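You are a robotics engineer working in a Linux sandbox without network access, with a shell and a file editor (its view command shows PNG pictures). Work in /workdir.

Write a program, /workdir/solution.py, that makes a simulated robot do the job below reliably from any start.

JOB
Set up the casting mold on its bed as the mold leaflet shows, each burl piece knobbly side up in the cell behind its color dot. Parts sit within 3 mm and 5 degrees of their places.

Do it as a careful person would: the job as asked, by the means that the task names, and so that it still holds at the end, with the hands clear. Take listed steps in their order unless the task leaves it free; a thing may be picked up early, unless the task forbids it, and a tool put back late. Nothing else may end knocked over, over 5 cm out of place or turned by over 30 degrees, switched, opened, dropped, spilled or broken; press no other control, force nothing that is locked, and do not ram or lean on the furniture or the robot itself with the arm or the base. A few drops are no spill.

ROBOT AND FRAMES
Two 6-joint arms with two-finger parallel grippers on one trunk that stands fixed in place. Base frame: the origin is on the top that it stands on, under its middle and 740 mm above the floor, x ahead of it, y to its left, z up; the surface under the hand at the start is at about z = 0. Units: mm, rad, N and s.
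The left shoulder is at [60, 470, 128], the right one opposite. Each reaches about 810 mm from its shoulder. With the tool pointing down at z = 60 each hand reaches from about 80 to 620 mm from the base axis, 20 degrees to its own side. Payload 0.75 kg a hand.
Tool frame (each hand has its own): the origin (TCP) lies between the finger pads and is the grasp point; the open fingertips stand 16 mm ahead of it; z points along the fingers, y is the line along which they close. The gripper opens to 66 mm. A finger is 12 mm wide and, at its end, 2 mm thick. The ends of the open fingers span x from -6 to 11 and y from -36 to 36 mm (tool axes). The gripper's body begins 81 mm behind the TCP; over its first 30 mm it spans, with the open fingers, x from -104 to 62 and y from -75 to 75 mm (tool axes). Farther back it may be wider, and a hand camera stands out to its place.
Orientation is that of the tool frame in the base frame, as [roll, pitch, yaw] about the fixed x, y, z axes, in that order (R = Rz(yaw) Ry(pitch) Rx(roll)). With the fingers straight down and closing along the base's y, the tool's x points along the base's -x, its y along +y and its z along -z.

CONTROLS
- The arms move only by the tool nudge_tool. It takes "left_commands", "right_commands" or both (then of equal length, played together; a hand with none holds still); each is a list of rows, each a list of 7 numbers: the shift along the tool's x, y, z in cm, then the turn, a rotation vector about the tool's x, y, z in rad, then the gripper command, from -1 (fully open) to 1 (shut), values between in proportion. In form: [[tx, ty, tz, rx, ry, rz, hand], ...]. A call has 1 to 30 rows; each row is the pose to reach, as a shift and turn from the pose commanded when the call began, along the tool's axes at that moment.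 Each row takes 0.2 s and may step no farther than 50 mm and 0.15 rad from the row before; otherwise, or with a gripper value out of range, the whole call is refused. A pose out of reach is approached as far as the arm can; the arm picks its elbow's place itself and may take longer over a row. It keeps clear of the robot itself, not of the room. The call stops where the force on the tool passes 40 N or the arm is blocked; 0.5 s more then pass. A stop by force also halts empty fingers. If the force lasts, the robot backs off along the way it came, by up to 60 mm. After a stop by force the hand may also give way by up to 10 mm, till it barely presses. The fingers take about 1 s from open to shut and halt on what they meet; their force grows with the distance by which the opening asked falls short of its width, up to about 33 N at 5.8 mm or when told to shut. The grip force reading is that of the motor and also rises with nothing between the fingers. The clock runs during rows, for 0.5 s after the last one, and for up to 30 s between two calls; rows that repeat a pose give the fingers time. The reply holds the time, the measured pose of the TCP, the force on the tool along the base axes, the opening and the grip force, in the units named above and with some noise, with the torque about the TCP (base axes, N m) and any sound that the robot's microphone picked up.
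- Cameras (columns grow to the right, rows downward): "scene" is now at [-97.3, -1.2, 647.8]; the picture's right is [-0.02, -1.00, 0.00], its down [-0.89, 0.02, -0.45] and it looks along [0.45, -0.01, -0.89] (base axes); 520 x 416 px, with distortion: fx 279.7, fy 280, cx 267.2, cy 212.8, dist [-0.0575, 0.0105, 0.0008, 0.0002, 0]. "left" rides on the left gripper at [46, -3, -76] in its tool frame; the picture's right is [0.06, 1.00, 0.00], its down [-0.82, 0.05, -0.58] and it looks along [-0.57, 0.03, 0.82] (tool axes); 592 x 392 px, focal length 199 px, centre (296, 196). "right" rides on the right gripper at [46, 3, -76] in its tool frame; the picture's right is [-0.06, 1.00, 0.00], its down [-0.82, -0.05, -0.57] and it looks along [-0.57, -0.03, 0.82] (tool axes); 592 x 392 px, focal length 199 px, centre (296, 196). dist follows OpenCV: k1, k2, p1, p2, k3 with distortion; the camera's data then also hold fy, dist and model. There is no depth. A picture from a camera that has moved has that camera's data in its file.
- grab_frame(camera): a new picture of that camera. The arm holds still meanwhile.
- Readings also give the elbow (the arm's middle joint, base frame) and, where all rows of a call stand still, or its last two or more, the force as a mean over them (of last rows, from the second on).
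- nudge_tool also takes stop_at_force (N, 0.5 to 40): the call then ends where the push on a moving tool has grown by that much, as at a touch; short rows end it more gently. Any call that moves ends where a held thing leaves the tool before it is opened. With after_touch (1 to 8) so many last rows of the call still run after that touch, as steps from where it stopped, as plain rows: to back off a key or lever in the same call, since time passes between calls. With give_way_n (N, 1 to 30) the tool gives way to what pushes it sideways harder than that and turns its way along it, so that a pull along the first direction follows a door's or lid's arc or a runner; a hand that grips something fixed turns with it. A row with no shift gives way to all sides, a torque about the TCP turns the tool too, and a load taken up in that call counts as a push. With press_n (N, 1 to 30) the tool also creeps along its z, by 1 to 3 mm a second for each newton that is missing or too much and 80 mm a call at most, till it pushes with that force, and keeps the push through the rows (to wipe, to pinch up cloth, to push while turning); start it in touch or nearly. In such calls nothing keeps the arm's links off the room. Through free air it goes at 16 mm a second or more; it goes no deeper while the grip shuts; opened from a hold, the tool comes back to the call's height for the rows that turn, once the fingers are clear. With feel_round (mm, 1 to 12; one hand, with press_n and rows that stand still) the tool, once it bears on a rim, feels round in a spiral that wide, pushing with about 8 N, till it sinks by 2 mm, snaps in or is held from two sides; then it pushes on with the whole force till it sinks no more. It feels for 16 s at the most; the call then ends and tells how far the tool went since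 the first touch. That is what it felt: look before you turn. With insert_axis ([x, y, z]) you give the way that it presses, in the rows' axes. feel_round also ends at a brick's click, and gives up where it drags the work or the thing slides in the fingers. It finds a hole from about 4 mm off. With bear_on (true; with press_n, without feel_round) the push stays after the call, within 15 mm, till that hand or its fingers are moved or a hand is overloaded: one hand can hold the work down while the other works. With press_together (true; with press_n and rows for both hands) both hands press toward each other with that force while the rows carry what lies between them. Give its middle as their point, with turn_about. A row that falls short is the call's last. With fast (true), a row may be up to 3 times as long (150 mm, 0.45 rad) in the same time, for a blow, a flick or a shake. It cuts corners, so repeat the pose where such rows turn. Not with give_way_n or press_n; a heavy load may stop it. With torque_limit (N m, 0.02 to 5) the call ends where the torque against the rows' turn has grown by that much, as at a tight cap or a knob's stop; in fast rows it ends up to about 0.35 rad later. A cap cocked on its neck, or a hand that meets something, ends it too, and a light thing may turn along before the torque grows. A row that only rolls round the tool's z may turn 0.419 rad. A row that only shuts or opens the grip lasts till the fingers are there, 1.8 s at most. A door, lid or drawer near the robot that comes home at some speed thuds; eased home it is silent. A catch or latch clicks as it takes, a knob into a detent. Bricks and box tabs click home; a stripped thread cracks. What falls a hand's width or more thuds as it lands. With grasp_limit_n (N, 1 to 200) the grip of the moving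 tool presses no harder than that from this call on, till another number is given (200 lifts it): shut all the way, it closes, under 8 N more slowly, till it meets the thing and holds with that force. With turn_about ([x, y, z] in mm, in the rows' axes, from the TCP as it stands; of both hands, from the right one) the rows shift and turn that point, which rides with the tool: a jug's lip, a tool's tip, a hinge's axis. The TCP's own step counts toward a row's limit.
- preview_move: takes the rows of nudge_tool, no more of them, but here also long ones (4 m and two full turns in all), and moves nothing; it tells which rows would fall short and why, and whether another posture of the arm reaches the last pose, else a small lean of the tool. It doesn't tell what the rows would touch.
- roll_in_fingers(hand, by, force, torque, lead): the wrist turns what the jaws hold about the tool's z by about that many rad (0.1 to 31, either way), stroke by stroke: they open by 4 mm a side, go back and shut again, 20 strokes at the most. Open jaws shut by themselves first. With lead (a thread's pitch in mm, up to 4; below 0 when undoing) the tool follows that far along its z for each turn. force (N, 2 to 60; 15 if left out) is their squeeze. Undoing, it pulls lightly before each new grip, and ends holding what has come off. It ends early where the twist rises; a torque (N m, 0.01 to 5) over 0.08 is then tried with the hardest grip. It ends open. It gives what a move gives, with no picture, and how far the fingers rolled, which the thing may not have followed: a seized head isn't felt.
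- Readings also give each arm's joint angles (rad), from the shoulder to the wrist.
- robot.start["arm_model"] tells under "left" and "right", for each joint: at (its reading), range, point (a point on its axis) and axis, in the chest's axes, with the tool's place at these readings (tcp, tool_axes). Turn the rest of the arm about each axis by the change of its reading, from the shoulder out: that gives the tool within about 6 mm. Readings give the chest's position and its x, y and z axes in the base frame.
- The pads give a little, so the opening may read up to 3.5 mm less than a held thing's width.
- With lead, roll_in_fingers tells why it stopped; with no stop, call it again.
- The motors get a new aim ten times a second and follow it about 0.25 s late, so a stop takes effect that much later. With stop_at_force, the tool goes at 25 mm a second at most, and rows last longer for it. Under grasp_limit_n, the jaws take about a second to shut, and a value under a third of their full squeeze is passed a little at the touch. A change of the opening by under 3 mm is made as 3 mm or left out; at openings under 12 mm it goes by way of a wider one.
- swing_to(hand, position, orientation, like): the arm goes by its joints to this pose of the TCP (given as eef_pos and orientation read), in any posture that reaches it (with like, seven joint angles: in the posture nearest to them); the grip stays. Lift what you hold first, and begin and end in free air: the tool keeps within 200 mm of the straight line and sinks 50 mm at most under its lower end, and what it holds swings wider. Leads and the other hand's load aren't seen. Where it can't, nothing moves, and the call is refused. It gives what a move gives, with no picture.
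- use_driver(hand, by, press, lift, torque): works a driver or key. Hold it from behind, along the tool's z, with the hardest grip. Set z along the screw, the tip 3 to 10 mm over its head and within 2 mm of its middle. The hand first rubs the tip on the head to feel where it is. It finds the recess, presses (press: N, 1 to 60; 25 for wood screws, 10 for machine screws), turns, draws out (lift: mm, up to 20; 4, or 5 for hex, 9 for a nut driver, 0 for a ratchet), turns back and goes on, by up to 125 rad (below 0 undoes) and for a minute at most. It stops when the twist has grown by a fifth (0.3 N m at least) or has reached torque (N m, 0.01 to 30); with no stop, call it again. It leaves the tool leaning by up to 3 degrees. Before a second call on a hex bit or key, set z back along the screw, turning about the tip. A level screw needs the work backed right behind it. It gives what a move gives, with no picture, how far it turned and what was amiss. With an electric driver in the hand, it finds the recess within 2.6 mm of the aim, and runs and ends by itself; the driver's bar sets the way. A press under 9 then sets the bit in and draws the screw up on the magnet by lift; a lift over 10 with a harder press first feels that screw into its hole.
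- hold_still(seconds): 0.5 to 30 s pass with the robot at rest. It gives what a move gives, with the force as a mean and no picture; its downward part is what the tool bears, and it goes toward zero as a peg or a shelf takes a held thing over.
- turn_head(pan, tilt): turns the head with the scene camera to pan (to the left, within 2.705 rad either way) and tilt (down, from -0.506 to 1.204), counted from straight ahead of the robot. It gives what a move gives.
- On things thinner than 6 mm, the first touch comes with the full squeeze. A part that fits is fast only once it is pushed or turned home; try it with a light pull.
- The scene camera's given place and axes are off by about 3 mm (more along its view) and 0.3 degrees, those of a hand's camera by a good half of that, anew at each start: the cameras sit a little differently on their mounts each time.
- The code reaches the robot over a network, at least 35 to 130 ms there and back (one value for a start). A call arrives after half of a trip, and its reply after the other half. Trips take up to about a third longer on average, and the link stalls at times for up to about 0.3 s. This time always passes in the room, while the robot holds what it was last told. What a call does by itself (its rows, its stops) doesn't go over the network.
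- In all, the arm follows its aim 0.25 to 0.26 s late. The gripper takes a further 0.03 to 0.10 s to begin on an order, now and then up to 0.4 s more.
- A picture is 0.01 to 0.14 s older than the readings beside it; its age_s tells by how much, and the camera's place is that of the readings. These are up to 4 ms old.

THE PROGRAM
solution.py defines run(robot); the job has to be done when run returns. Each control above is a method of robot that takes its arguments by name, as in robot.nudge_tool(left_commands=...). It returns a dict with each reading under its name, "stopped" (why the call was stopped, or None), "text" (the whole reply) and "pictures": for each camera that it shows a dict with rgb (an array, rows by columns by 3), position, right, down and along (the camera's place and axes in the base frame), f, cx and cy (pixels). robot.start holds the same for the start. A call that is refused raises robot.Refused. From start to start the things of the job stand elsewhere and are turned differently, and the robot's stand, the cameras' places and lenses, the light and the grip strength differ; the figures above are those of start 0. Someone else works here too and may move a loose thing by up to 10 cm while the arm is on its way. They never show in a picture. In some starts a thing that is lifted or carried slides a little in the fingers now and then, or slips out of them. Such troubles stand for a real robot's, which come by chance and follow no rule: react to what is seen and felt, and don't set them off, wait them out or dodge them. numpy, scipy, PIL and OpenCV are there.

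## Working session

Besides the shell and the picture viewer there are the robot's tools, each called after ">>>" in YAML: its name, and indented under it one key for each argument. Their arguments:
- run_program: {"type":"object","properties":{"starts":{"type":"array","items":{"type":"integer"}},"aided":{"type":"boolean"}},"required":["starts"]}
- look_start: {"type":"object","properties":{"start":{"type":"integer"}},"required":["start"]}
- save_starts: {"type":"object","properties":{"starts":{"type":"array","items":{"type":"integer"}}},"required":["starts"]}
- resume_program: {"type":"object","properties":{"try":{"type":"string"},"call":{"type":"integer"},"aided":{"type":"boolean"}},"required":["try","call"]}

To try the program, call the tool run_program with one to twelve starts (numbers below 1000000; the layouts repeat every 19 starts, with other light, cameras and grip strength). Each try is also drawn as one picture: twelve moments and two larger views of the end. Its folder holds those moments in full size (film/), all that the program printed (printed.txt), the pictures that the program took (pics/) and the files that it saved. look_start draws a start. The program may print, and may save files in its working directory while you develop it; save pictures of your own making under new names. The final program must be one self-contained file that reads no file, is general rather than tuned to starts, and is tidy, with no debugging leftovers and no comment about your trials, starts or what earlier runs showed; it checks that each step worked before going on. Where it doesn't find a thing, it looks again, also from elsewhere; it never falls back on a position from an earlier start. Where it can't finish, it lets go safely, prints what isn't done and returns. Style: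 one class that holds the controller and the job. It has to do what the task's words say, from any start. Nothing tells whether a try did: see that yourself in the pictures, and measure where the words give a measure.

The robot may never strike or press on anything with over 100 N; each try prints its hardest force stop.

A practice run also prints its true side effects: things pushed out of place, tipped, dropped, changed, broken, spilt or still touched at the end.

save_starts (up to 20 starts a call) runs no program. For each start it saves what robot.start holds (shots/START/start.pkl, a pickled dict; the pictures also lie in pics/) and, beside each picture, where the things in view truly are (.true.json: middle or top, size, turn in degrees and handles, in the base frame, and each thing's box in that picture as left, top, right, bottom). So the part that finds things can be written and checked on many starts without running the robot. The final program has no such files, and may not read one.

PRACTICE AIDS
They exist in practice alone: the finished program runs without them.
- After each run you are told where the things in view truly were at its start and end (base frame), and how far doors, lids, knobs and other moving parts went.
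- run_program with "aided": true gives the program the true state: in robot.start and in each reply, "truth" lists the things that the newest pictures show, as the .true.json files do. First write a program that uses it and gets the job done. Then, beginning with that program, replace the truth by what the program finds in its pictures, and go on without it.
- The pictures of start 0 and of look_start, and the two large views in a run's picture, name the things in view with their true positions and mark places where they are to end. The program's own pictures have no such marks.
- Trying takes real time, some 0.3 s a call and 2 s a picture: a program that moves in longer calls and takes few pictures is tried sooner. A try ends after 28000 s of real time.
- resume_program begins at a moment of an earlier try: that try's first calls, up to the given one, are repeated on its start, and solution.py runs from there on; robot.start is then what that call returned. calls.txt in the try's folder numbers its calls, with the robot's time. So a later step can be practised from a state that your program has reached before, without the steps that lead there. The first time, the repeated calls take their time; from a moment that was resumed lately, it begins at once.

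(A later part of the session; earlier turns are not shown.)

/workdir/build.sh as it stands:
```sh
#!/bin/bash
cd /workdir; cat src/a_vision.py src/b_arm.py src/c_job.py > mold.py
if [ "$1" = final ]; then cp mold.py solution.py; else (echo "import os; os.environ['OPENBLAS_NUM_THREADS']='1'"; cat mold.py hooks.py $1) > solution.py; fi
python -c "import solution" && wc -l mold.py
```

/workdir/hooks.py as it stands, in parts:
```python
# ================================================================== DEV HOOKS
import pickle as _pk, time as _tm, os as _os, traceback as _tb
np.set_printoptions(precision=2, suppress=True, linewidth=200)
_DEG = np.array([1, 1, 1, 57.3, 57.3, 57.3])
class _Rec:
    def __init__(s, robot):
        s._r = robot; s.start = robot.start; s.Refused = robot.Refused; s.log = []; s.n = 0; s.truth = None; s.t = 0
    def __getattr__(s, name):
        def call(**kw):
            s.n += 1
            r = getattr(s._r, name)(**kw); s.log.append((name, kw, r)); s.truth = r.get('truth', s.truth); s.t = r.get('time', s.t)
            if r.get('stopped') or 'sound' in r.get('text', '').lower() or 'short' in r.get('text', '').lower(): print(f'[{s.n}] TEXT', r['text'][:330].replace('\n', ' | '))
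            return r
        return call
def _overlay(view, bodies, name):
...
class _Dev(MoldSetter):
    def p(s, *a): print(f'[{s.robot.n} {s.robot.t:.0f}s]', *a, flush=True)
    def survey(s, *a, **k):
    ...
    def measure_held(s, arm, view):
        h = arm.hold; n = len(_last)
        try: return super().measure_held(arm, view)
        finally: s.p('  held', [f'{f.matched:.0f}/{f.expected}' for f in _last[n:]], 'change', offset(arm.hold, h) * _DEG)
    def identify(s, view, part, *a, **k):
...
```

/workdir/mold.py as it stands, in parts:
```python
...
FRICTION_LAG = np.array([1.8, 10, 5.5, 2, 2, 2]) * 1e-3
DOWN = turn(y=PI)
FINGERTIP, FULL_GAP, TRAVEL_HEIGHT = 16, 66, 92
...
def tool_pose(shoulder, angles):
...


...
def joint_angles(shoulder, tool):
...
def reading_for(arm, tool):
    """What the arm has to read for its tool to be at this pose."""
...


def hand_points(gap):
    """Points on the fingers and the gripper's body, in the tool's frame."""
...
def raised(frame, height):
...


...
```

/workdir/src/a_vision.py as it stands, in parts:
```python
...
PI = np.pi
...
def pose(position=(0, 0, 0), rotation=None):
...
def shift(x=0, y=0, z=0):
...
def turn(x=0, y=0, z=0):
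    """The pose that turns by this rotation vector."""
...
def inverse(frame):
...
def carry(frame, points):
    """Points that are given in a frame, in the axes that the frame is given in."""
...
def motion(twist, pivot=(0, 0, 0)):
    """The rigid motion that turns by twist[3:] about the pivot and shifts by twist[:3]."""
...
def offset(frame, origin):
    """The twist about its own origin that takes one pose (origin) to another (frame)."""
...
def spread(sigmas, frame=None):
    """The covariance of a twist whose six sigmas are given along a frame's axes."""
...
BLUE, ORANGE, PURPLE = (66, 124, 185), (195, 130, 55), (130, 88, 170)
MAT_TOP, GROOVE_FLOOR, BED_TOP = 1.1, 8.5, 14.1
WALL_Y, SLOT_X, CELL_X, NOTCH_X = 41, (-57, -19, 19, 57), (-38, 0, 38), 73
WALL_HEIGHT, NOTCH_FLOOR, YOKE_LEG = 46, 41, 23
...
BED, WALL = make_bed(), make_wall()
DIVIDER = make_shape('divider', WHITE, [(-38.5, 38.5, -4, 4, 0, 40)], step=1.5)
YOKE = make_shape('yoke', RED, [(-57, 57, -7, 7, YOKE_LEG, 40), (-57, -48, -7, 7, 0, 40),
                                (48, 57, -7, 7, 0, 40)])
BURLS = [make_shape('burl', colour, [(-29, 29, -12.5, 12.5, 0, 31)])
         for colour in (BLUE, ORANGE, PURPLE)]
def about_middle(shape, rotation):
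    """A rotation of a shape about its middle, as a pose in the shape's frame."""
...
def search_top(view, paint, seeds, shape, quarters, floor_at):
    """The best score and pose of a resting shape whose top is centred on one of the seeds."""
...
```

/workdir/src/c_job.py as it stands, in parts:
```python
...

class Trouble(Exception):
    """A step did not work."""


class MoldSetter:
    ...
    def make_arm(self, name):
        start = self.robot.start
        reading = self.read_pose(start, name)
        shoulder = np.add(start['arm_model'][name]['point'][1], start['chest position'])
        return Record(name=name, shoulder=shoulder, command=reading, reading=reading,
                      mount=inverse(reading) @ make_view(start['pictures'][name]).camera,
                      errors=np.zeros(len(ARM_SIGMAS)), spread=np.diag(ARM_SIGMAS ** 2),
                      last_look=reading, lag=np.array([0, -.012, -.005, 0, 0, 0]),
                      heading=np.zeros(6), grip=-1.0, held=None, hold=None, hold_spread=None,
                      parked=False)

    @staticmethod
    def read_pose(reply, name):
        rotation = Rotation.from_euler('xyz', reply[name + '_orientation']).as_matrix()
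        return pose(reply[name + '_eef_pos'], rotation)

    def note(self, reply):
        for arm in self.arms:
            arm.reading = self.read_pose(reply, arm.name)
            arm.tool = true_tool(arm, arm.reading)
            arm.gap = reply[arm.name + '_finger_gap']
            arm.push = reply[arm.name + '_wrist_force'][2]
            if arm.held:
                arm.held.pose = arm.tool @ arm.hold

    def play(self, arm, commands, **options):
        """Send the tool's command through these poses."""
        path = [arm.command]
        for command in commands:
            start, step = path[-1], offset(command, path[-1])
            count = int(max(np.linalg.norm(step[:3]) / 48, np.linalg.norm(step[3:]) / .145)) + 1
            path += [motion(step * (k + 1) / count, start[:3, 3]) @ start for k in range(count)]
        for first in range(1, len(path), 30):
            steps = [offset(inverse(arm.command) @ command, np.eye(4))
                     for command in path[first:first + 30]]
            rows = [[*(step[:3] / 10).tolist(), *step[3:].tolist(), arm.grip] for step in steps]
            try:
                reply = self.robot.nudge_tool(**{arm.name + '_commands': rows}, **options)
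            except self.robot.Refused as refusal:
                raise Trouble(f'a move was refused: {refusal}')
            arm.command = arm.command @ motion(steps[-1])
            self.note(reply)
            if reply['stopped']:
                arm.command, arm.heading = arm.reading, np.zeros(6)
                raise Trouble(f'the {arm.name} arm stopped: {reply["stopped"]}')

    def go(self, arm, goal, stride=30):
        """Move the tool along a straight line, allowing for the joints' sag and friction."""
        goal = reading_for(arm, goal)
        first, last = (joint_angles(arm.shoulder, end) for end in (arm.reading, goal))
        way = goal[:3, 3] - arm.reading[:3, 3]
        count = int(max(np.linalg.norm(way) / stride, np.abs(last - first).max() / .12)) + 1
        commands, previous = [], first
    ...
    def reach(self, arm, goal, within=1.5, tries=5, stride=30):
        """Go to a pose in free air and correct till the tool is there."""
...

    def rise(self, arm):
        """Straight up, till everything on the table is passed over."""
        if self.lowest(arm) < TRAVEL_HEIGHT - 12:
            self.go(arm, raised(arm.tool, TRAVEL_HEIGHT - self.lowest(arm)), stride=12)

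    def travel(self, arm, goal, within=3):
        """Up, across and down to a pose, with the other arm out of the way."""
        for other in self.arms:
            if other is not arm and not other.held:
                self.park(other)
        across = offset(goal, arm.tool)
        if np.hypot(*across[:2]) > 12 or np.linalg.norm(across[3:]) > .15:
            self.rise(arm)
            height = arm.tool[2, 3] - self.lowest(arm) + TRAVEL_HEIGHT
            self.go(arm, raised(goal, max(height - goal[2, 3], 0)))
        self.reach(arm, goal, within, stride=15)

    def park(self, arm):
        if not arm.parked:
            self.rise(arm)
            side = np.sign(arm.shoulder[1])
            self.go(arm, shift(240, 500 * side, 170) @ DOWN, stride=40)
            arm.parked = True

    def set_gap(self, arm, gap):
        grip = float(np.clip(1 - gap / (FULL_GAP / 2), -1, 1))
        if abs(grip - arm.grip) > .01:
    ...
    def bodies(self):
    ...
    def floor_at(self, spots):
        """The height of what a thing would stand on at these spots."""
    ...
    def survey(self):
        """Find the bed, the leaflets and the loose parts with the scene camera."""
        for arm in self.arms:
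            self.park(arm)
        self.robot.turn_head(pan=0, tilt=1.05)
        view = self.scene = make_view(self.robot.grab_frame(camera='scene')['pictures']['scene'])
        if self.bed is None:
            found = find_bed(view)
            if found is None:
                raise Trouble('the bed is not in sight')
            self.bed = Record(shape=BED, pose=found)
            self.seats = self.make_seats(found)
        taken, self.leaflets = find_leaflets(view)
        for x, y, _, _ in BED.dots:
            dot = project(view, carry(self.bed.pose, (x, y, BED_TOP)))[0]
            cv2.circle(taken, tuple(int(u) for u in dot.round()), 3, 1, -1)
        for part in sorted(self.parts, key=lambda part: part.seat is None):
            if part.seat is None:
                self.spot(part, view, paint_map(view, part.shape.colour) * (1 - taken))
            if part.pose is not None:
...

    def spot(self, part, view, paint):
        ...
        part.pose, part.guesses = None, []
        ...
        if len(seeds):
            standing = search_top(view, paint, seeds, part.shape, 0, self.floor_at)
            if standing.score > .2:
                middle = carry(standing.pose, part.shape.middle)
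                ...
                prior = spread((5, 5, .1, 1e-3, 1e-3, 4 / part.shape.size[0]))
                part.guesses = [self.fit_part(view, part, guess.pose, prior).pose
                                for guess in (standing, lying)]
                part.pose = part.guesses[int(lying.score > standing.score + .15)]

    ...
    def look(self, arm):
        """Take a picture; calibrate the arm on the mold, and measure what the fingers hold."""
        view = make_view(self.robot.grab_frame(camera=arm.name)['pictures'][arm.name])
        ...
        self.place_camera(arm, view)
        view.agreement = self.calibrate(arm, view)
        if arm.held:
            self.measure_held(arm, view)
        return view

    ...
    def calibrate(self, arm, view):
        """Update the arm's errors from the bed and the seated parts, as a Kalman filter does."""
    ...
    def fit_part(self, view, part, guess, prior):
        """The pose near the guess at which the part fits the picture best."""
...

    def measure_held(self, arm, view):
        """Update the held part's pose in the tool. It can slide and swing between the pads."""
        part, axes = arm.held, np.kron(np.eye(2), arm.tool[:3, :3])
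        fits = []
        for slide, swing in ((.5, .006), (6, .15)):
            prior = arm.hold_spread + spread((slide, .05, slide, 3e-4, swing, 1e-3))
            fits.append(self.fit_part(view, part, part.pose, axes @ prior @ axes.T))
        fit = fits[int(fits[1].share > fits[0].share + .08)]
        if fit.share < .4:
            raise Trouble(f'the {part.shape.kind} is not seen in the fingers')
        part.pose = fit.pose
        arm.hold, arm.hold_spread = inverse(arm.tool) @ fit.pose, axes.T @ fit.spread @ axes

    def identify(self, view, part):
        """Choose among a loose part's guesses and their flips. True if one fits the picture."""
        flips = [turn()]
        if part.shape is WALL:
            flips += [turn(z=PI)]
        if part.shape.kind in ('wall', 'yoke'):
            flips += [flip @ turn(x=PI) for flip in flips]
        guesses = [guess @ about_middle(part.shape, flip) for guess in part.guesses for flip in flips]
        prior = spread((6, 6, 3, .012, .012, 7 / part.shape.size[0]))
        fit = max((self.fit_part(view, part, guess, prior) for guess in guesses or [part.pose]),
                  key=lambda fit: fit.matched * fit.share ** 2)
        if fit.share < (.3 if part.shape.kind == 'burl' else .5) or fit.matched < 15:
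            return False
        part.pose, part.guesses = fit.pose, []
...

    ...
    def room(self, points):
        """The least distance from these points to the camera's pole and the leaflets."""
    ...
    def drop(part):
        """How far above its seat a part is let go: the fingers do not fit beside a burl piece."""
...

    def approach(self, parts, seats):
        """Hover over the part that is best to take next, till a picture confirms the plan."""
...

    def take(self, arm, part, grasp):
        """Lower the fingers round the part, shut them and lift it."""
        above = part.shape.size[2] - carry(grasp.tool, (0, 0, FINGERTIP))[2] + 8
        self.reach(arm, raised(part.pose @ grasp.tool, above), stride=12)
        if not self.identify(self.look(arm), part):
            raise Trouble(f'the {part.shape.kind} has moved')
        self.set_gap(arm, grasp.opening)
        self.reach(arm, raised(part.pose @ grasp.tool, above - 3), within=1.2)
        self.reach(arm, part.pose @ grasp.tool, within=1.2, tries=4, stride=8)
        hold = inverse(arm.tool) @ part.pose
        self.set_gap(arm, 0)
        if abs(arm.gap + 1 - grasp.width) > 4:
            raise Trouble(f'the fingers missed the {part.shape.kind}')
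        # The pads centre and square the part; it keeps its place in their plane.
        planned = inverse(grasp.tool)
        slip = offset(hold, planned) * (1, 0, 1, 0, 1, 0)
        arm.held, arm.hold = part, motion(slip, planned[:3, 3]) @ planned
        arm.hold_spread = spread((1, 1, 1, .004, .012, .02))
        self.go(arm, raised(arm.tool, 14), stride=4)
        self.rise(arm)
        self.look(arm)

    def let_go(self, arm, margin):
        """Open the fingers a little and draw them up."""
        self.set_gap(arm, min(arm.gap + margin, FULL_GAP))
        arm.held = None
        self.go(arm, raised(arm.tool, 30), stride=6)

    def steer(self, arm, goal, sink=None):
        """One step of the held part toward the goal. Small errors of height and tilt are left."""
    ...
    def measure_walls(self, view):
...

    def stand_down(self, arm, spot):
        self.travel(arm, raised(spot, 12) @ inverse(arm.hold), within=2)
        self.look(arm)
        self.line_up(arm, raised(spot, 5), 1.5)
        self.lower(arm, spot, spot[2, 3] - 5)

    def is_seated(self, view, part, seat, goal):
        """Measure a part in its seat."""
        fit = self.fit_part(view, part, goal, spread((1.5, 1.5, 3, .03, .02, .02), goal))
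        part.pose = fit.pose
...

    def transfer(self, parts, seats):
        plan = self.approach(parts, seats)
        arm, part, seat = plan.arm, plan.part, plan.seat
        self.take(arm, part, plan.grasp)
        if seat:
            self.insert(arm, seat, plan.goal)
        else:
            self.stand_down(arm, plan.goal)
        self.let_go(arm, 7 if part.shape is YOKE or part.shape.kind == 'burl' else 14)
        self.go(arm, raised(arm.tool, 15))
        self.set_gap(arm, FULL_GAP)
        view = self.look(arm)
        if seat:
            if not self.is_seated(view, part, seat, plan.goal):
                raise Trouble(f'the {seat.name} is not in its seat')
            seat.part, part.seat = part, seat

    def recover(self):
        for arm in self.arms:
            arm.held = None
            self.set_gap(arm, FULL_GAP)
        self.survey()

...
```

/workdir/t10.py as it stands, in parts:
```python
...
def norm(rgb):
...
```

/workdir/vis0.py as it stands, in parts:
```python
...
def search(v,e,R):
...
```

View /workdir/tmp/m.jpg

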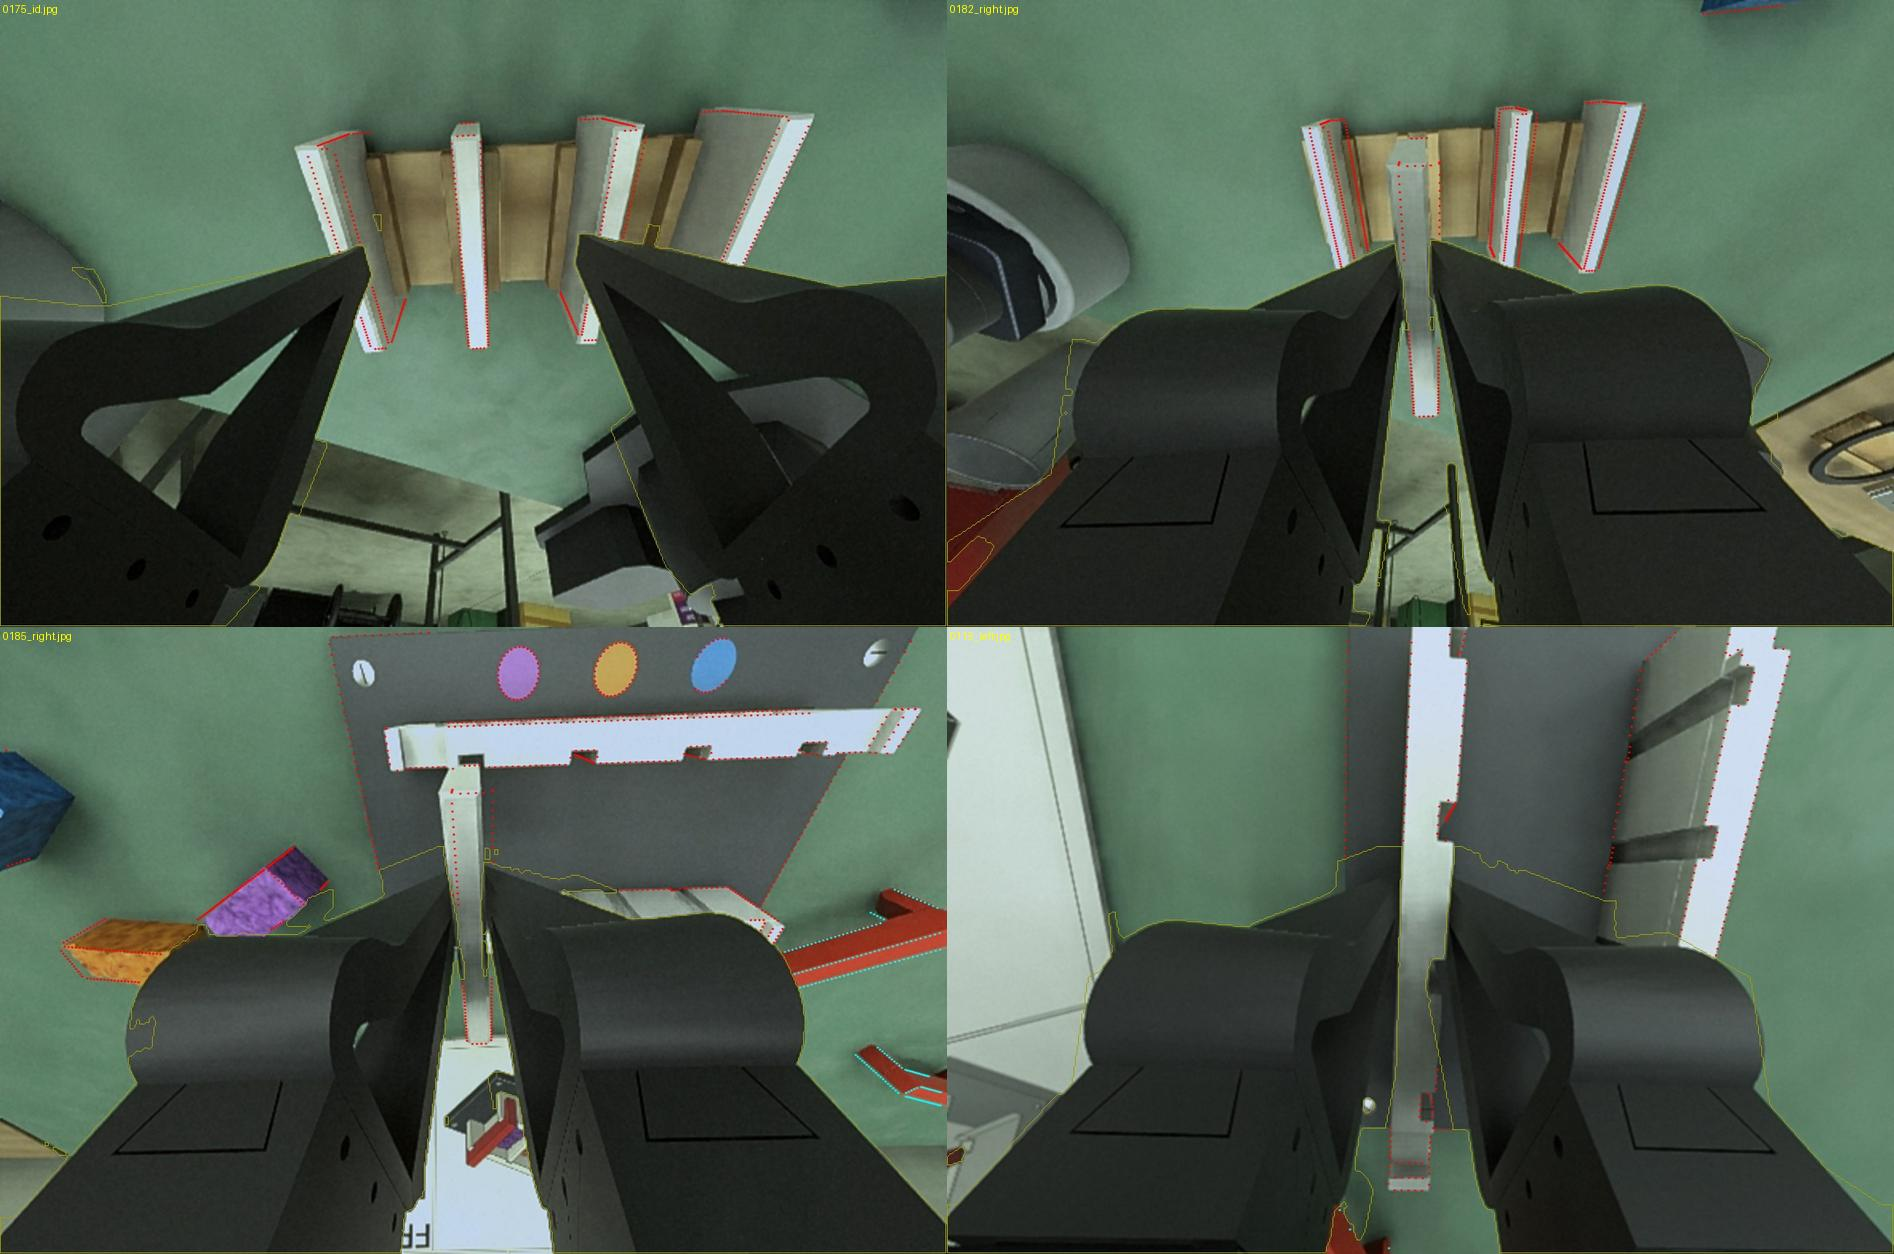

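```bash
cd /workdir
python - <<'EOF'
import re
s = open('src/c_job.py').read()

def replace_method(s, name, new):
    m = re.search(r'(    @staticmethod\n)?    def %s\(.*?(?=\n    (@staticmethod|def |# -----)|\n\ndef run)' % name, s, re.S)
    assert m, name
    return s[:m.start()] + new.strip('\n') + ('\n' if new.strip() else '') + s[m.end():]

s = replace_method(s, 'go', '''
    @staticmethod
    def path(arm, start, goal, stride):
        """Poses along a straight line, with the wrist turning as its joints allow."""
        first, last = (joint_angles(arm.shoulder, end) for end in (start, goal))
        way = goal[:3, 3] - start[:3, 3]
        count = int(max(np.linalg.norm(way) / stride, np.abs(last - first).max() / .12)) + 1
        return [pose(start[:3, 3] + share * way,
                     tool_pose(arm.shoulder, first + share * (last - first))[:3, :3])
                for share in np.arange(1, count + 1) / count]

    def go(self, arm, goal, stride=30):
        """Move the tool through free air, allowing for the joints' sag and friction."""
        commands, previous = [], joint_angles(arm.shoulder, arm.reading)
        for waypoint in self.path(arm, arm.reading, reading_for(arm, goal), stride):
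            angles = joint_angles(arm.shoulder, waypoint)
            moving = np.abs(angles - previous) > .12 * FRICTION_LAG + 3e-4
            arm.heading = np.where(moving, np.sign(angles - previous), arm.heading)
            commands.append(tool_pose(arm.shoulder, angles + arm.lag + FRICTION_LAG * arm.heading))
            previous = angles
        arm.parked = False
        self.play(arm, commands)
        behind = joint_angles(arm.shoulder, arm.command) - joint_angles(arm.shoulder, arm.reading)
        arm.lag = np.clip(behind - FRICTION_LAG * arm.heading, -.07, .07)

    def creep(self, arm, twist, pivot):
        """Add a small twist to the command, gently."""
        goal = reading_for(arm, motion(twist, pivot) @ arm.tool)
        change = joint_angles(arm.shoulder, goal) - joint_angles(arm.shoulder, arm.reading)
        start = joint_angles(arm.shoulder, arm.command)
        count = 3 + int(np.abs(change).max() / .02)
        self.play(arm, [tool_pose(arm.shoulder, start + change * (k + 1) / count)
                        for k in range(count)])
''')

s = replace_method(s, 'lowest', '''
    @staticmethod
    def outline(arm):
        """Points on the hand and on what it holds, in the tool's frame."""
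        held = [carry(arm.hold, arm.held.shape.corners)] if arm.held else []
        return np.vstack([hand_points(arm.gap), *held])

    def lowest(self, arm, tool):
        return carry(tool, self.outline(arm))[:, 2].min()
''')
s = replace_method(s, 'rise', '''
    def rise(self, arm):
        """Straight up, till everything on the table is passed over."""
        missing = TRAVEL_HEIGHT - self.lowest(arm, arm.tool)
        if missing > 12:
            self.go(arm, raised(arm.tool, missing), stride=12)

    def cross(self, arm, goal):
        """Up and across to a pose, or to over it, by a way that keeps off the leaflets."""
        self.rise(arm)
        goal = raised(goal, max(TRAVEL_HEIGHT - self.lowest(arm, goal), 0))
        points = self.outline(arm)
        enough = min(30, *(self.room(carry(end, points)) - 3 for end in (arm.tool, goal)))
        direct = self.path(arm, arm.tool, goal, 20)
        routes = [[goal]] + [[shift(x) @ direct[int(share * len(direct))], goal]
                             for x in (-40, 40, -80, 80, -120, -160) for share in (.5, .25, .75)]

        def room_along(route):
            return min(enough, *(self.room(carry(tool, points))
                                 for start, end in zip([arm.tool] + route, route)
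                                 for tool in self.path(arm, start, end, 20)))
        if room_along(routes[0]) < enough:
            routes = [max(routes, key=room_along)]
        for waypoint in routes[0]:
            self.go(arm, waypoint)
''')
s = replace_method(s, 'travel', '''
    def travel(self, arm, goal, within=3):
        """Up, across and down to a pose, with the other arm out of the way."""
        for other in self.arms:
            if other is not arm and not other.held:
                self.park(other)
        across = offset(goal, arm.tool)
        if np.hypot(*across[:2]) > 12 or np.linalg.norm(across[3:]) > .2:
            self.cross(arm, goal)
        self.reach(arm, goal, within, stride=15)
''')
s = replace_method(s, 'park', '''
    def park(self, arm):
        if not arm.parked:
            self.cross(arm, shift(240, 500 * np.sign(arm.shoulder[1]), 170) @ DOWN)
            arm.parked = True
''')
s = replace_method(s, 'make_seats', '''
    @staticmethod
    def make_seats(bed):
        """The places of the parts in the leaflet's order, each with its depth and a way to slide in.

        Walls slide outward, which leaves the dividers the most room. The others slide toward
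        the middle, which does not tip the walls.
        """
        def seat(name, shape, x, y, z, yaw, depth, slide):
            return Record(name=name, shape=shape, part=None, depth=depth,
                          slide=bed[:3, :2] @ slide, pose=bed @ shift(x, y, z) @ turn(z=yaw))
        top = GROOVE_FLOOR + WALL_HEIGHT
        notch = GROOVE_FLOOR + NOTCH_FLOOR
        return ([seat(f'{name} wall', WALL, 0, y, GROOVE_FLOOR, yaw, BED_TOP - GROOVE_FLOOR,
                      (1, np.sign(y))) for name, y, yaw in (('near', -WALL_Y, 0), ('far', WALL_Y, PI))]
                + [seat(f'divider {k + 1}', DIVIDER, x, 0, BED_TOP, PI / 2, top - BED_TOP,
                        (-np.sign(x), 0)) for k, x in enumerate(SLOT_X)]
                + [seat(f'{name} burl piece', shape, x, 0, BED_TOP, PI / 2, top - BED_TOP, (0, 0))
                   for name, shape, x in zip(('blue', 'orange', 'purple'), BURLS, CELL_X)]
                + [seat(f'{name} yoke', YOKE, x, 0, notch - YOKE_LEG, PI / 2, top - notch,
                        (-np.sign(x), 0)) for name, x in (('left', -NOTCH_X), ('right', NOTCH_X))])
''')
s = s.replace('''        view.agreement = self.calibrate(arm, view)
        if arm.held:
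            self.measure_held(arm, view)
        return view''', '''        view.agreement = self.calibrate(arm, view)
        return view''').replace('"""Take a picture; calibrate the arm on the mold, and measure what the fingers hold."""', '"""Take a picture with a hand\'s camera, and calibrate the arm on the mold in it."""')
s = replace_method(s, 'measure_held', '''
    def measure_held(self, arm, view):
        """Update the held part's pose in the tool. It can slide and swing between the pads."""
        part, axes = arm.held, np.kron(np.eye(2), arm.tool[:3, :3])
        fits = []
        for slide, swing in ((.7, .01), (6, .15)):
            prior = spread((slide, .7, slide, .002, swing, .005))
            fits.append(self.fit_part(view, part, part.pose, axes @ prior @ axes.T))
        fit = fits[int(fits[1].share > fits[0].share + .08)]
        if fit.share > .45:
            part.pose, arm.hold = fit.pose, inverse(arm.tool) @ fit.pose
        return fit.share > .45
''')
s = replace_method(s, 'identify', '''
    def identify(self, view, part):
        """Choose among a loose part's guesses and their flips. True if one fits the picture."""
        flips = [turn(), turn(z=PI)] if part.shape is WALL else [turn()]
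        guesses = [guess @ about_middle(part.shape, flip) for guess in part.guesses for flip in flips]
        prior = spread((6, 6, 1.5, .012, .012, 7 / part.shape.size[0]))
        fit = max((self.fit_part(view, part, guess, prior) for guess in guesses or [part.pose]),
                  key=lambda fit: fit.matched * fit.share ** 2)
        if fit.share < (.3 if part.shape.kind == 'burl' else .5) or fit.matched < 15:
            return False
        part.pose, part.guesses = fit.pose, []
        return True
''')
s = s.replace('''            standing = search_top(view, paint, seeds, part.shape, 0, self.floor_at)
''', '''            rack = RACK_FLOOR if part.shape is DIVIDER else 0
            standing = search_top(view, paint, seeds, part.shape, 0,
                                  lambda spots: np.maximum(self.floor_at(spots), rack))
''')
s = s.replace('''                part.guesses = [self.fit_part(view, part, guess.pose, prior).pose
                                for guess in (standing, lying)]
                part.pose = part.guesses[int(lying.score > standing.score + .15)]''', '''                part.guesses = [self.fit_part(view, part, guess.pose, prior).pose
                                for guess in (standing,)]
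                part.pose = part.guesses[0]''')
s = replace_method(s, 'approach', '''
    def inspect(self, plan):
        """Hover over the plan's part and measure it."""
        self.travel(plan.arm, raised(plan.part.pose @ plan.grasp.tool, 55), within=5)
        self.set_gap(plan.arm, FULL_GAP)
        if not self.identify(self.look(plan.arm), plan.part):
            raise Trouble(f'the {plan.part.shape.kind} is not where it was seen')
''')
s = replace_method(s, 'take', '''
    def take(self, arm, part, grasp):
        """Lower the fingers round the part, shut them and lift it."""
        above = part.shape.size[2] - carry(grasp.tool, (0, 0, FINGERTIP))[2] + 10
        self.travel(arm, raised(part.pose @ grasp.tool, above + 8))
        self.set_gap(arm, FULL_GAP)
        if not self.identify(self.look(arm), part):
            raise Trouble(f'the {part.shape.kind} has moved')
        self.set_gap(arm, grasp.opening)
        goal = part.pose @ grasp.tool
        self.reach(arm, raised(goal, above + 4), within=2.5)
        self.descend(arm, np.eye(4), goal, above - 5, 1)
        if not self.descend(arm, np.eye(4), goal, 0, 2, stride=4):
            raise Trouble(f'the fingers met something at the {part.shape.kind}')
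        hold = inverse(arm.tool) @ part.pose
        self.set_gap(arm, 0)
        if abs(arm.gap + 1 - grasp.width) > 4:
            raise Trouble(f'the fingers missed the {part.shape.kind}')
        # The pads centre and square the part; it keeps its place in their plane.
        planned = inverse(grasp.tool)
        slip = offset(hold, planned) * (1, 0, 1, 0, 1, 0)
        arm.held, arm.hold, arm.width = part, motion(slip, planned[:3, 3]) @ planned, arm.gap
        self.go(arm, raised(arm.tool, 14), stride=4)
        self.rise(arm)
''')
s = replace_method(s, 'steer', '''
    def steer(self, arm, hold, goal, sink):
        """One step of a frame that rides on the tool: sideways toward the goal, and down."""
        now = arm.tool @ hold
        error = offset(goal, now)
        step = .7 * error * (np.abs(error) > (.25, .25, 0, .007, .007, .003))
        step[2] = -sink
        self.creep(arm, step, now[:3, 3])

    def descend(self, arm, hold, goal, height, within, stride=2):
        """Steer a frame on the tool down to this height over the goal. False if it meets something."""
        for _ in range(45):
            error = offset(arm.tool @ hold, goal)
            left = error[2] - height
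            if left < .7 and max(np.hypot(*error[:2]), 70 * abs(error[5])) < within:
                break
            if arm.push > arm.drag + TOUCH + 3:
                return False
            before = arm.tool[2, 3]
            self.steer(arm, hold, goal, np.clip(left, 0, stride))
            if before - arm.tool[2, 3] > .6 * stride:
                arm.drag += .4 * (arm.push - arm.drag)
        return True

    def bear_down(self, arm, sideways=(0, 0, 0), stride=1.2):
        """One step that keeps a light push on the held part. True while it bears on something."""
        sink = np.clip((arm.drag + TOUCH - arm.push) / 3, -.5, stride)
        self.creep(arm, np.r_[np.subtract(sideways, (0, 0, sink)), 0, 0, 0], arm.tool[:3, 3])
        return arm.push > arm.drag + TOUCH - 1.5
''')
s = replace_method(s, 'misfit', '')
s = replace_method(s, 'line_up', '')
s = replace_method(s, 'lower', '''
    def settle(self, arm):
        """Lower the held part the last bit, till it bears on something."""
        for _ in range(14):
            if self.bear_down(arm):
                break
''')
s = replace_method(s, 'insert', '''
    def sight(self, arm):
        """Measure the held part and the walls in one picture."""
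        view = self.look(arm)
        self.measure_walls(view)
        return self.measure_held(arm, view) and view.agreement

    def feel_in(self, arm, seat, nominal, bias):
        """Lean the held part so that a lower edge dips into its seat, and slide it till it sinks."""
        part = arm.held
        leg = YOKE_LEG if part.shape is YOKE else 0
        along, across = seat.slide @ nominal[:3, :2]
        lean = turn(x=-LEAN * across, y=2 * along / part.shape.size[0])

        def entry():
            return (pose(-bias * seat.slide) @ raised(self.aim(seat, nominal), seat.depth + leg)
                    @ lean @ shift(z=-leg))

        def depth():
            return nominal[2, 3] + seat.depth + leg - carry(part.pose, (0, 0, leg))[2]
        self.travel(arm, raised(entry(), leg + 24) @ inverse(arm.hold))
        self.sight(arm)
        self.reach(arm, raised(entry(), leg + 15) @ inverse(arm.hold), within=2.5)
        self.descend(arm, arm.hold, entry(), leg + 7, 1)
        if not self.sight(arm):
            return False
        self.descend(arm, arm.hold, entry(), leg + 3.5, .6, stride=1.2)
        if not self.descend(arm, arm.hold, entry(), 2, .8):
            return False
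        pushed = 0
        for _ in range(40):
            bearing = self.bear_down(arm)if pushed == 0 else self.bear_down(arm, .5 * seat.slide)
            pushed += .5 * (bearing or pushed > 0)
            if depth() > 3.5 or pushed > 2 * bias + 5:
                break
        return depth() > 3.5

    def insert(self, arm, seat, nominal):
        """Bring the held part into its seat."""
        part = arm.held
        for bias in (2, 2, 3, 1.5, 2.5, 2):
            if self.feel_in(arm, seat, nominal, bias):
                goal = self.aim(seat, nominal)
                if part.shape is WALL:
                    goal = goal @ shift(y=-.7)
                rim = carry(part.pose, (0, 0, YOKE_LEG if part.shape is YOKE else 2))
                self.creep(arm, offset(goal, part.pose) * (0, 0, 0, 1, 1, 0), rim)
                self.descend(arm, arm.hold, goal, 1.5, 3, stride=3)
                self.settle(arm)
                self.sight(arm)
                error = offset(part.pose, goal)
                if error[2] < 2 and np.hypot(*error[3:5]) < .03:
                    return
            self.go(arm, raised(arm.tool, nominal[2, 3] + seat.depth + 30 - part.pose[2, 3]), stride=5)
        raise Trouble(f'the {seat.name} does not go in')

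    def drop_in(self, arm, seat, nominal):
        """Lower a burl piece into its cell as far as the fingers fit."""
        self.travel(arm, raised(nominal, seat.depth + 22) @ inverse(arm.hold))
        self.sight(arm)
        goal = self.aim(seat, nominal)
        self.reach(arm, raised(goal, seat.depth + 14) @ inverse(arm.hold), within=2.5)
        self.descend(arm, arm.hold, goal, seat.depth + 4, 1)
        self.sight(arm)
        self.descend(arm, arm.hold, goal, seat.depth + 2, .8)
        self.descend(arm, arm.hold, goal, self.drop(arm.held), 1, stride=3)
        if arm.held.pose[2, 3] > goal[2, 3] + seat.depth - 15:
            raise Trouble(f'the {seat.name} does not go in')
''')
s = replace_method(s, 'stand_down', '''
    def stand_down(self, arm, spot):
        """Set the held part on the table."""
        self.travel(arm, raised(spot, 30) @ inverse(arm.hold))
        self.measure_held(arm, self.look(arm))
        self.reach(arm, raised(spot, 15) @ inverse(arm.hold), within=2.5)
        self.descend(arm, arm.hold, spot, 3, 2, stride=3)
        self.settle(arm)
''')
s = replace_method(s, 'transfer', '''
    def transfer(self, parts, seats):
        plan = self.plan(parts, seats)
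        self.inspect(plan)
        plan = self.plan([plan.part], seats)
        arm, part, seat = plan.arm, plan.part, plan.seat
        self.take(arm, part, plan.grasp)
        if not seat:
            self.stand_down(arm, plan.goal)
        elif part.shape.kind == 'burl':
            self.drop_in(arm, seat, plan.goal)
        else:
            self.insert(arm, seat, plan.goal)
        self.let_go(arm, 7 if part.shape is YOKE or part.shape.kind == 'burl' else 14)
        self.go(arm, raised(arm.tool, 15))
        self.set_gap(arm, FULL_GAP)
        view = self.look(arm)
        if seat:
            if not self.is_seated(view, part, seat, plan.goal):
                raise Trouble(f'the {seat.name} is not in its seat')
            seat.part, part.seat = part, seat
''')
s = replace_method(s, 'let_go', '''
    def let_go(self, arm, margin):
        """Open the fingers a little and draw them up."""
        arm.held = None
        self.set_gap(arm, min(arm.gap + margin, FULL_GAP))
        self.go(arm, raised(arm.tool, 30), stride=6)
''')
s = s.replace("held=None, hold=None, hold_spread=None,\n                      parked=False)", "held=None, hold=None, width=0,\n                      drag=3, parked=False)")
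s = s.replace('''                raise Trouble(f'the {arm.name} arm stopped: {reply["stopped"]}')
''', '''                raise Trouble(f'the {arm.name} arm stopped: {reply["stopped"]}')
            if arm.held and arm.gap < arm.width - 4:
                raise Trouble(f'the {arm.held.shape.kind} has slipped out')
''')
s = s.replace("class Trouble(", "LEAN, TOUCH = .14, 4.5  # how a part is leant into its seat, and the push (N) that tells a touch\n\n\nclass Trouble(")
open('src/c_job.py', 'w').write(s)
v = open('src/a_vision.py').read()
v = v.replace("MAT_TOP, GROOVE_FLOOR, BED_TOP = 1.1, 8.5, 14.1", "MAT_TOP, RACK_FLOOR, GROOVE_FLOOR, BED_TOP = 1.1, 4, 8.4, 14.1")
open('src/a_vision.py', 'w').write(v)

h = open('hooks.py').read()
h = h.replace("class _Rec:", "_f = None\ndef _log(*a):\n    global _f\n    if _f is None: _f = open('dbg.txt', 'w')\n    print(*a, file=_f, flush=True)\nclass _Rec:")
h = h.replace("print(f'[{s.n}] TEXT'", "_log(f'[{s.n}] TEXT'").replace("def p(s, *a): print(f'[{s.robot.n} {s.robot.t:.0f}s]', *a, flush=True)", "def p(s, *a): _log(f'[{s.robot.n} {s.robot.t:.0f}s]', *a)")
h = re.sub(r"    def steer\(.*?return r\n", '''    def creep(s, arm, twist, pivot):
        try: super().creep(arm, twist, pivot)
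        finally:
            e = offset(inverse(s.ref) @ arm.held.pose, np.eye(4)) * _DEG if arm.held and getattr(s, 'ref', None) is not None else offset(arm.tool, s.tgoal) * _DEG
            s.p('    creep', (twist * _DEG).round(1), '->', e, 'push %.1f/%.1f' % (arm.push, arm.drag))
    def descend(s, arm, hold, goal, *a, **k):
        s.tgoal = goal @ inverse(hold); s.p('   descend', a, k); return super().descend(arm, hold, goal, *a, **k)
    def feel_in(s, arm, seat, nominal, bias):
        s.ref = s.aim(seat, nominal); r = super().feel_in(arm, seat, nominal, bias); s.p('FEEL', seat.name, bias, r); return r
    def aim(s, seat, nominal):
        s.ref = super().aim(seat, nominal); return s.ref
    def recover(s, *a, **k):
        s.p('RECOVER', repr(_sys.exc_info()[1])); s.ref = None; return super().recover(*a, **k)
''', h, flags=re.S)
h = h.replace("import pickle as _pk,", "import sys as _sys, pickle as _pk,")
h = h.replace('''        try: return super().measure_held(arm, view)
        finally: s.p(''', '''        try: return super().measure_held(arm, view)
        finally: _overlay(view, s.bodies(), f'{s.robot.n:04d}_{arm.name}'); s.p(''')
open('hooks.py', 'w').write(h)
EOF
./build.sh
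```

```text
1200 mold.py
```

>>> run_program:
  starts: [4]

```text
start 4: the program ran to its end; ended at 463 s after 374 calls; force stops 0; side effects: none; picture: runs/012_start4/film.png
truly, at the start (base frame, mm): slotted side wall middle [258.0, 218.0, 23.0], turned -79.0 degrees; red clamp yoke middle [487.0, 367.0, 20.0], turned -46.0 degrees; slotted side wall middle [139.0, 72.0, 23.0], turned -109.0 degrees; red clamp yoke middle [384.0, 81.0, 20.0], turned 159.0 degrees; white mold divider middle [102.0, -56.0, 25.0], turned -87.0 degrees; white mold divider middle [105.0, -100.0, 25.0], turned -87.0 degrees; white mold divider middle [107.0, -144.0, 25.0], turned -87.0 degrees; white mold divider middle [110.0, -188.0, 25.0], turned -87.0 degrees; blue burl piece middle [402.0, -266.0, 17.0], turned -88.0 degrees; orange burl piece middle [210.0, -369.0, 17.0], turned 146.0 degrees; purple burl piece middle [360.0, -114.0, 17.0], turned 143.0 degrees; mold leaflet middle [523.0, 65.0, 133.0], turned -90.0 degrees; divider holder middle [106.0, -122.0, 8.0], turned -87.0 degrees
truly, at the end (base frame, mm): slotted side wall middle [202.0, 0.0, 20.0], turned -90.0 degrees; red clamp yoke middle [487.0, 367.0, 20.0], turned -46.0 degrees; slotted side wall middle [139.0, 72.0, 23.0], turned -109.0 degrees; red clamp yoke middle [384.0, 81.0, 20.0], turned 159.0 degrees; white mold divider middle [102.0, -56.0, 25.0], turned -87.0 degrees; white mold divider middle [105.0, -100.0, 25.0], turned -87.0 degrees; white mold divider middle [107.0, -144.0, 25.0], turned -87.0 degrees; white mold divider middle [110.0, -188.0, 25.0], turned -87.0 degrees; blue burl piece middle [402.0, -266.0, 17.0], turned -88.0 degrees; orange burl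 piece middle [210.0, -369.0, 17.0], turned 146.0 degrees; purple burl piece middle [360.0, -114.0, 17.0], turned 143.0 degrees; white oil strainer middle [253.0, 490.0, 21.0], turned -90.0 degrees; red exhaust valve middle [253.0, 535.0, 17.0], turned -90.0 degrees; small steel washer middle [195.0, 555.0, 21.0], turned -90.0 degrees; short green vane middle [253.0, 580.0, 20.0], turned 0.0 degrees; pump parts board middle [225.0, 595.0, 12.0], turned -90.0 degrees
Trouble: the near wall does not go in
Trouble: the wall is not where it was seen
Trouble: the wall is not where it was seen
cpu 20.592823139
```

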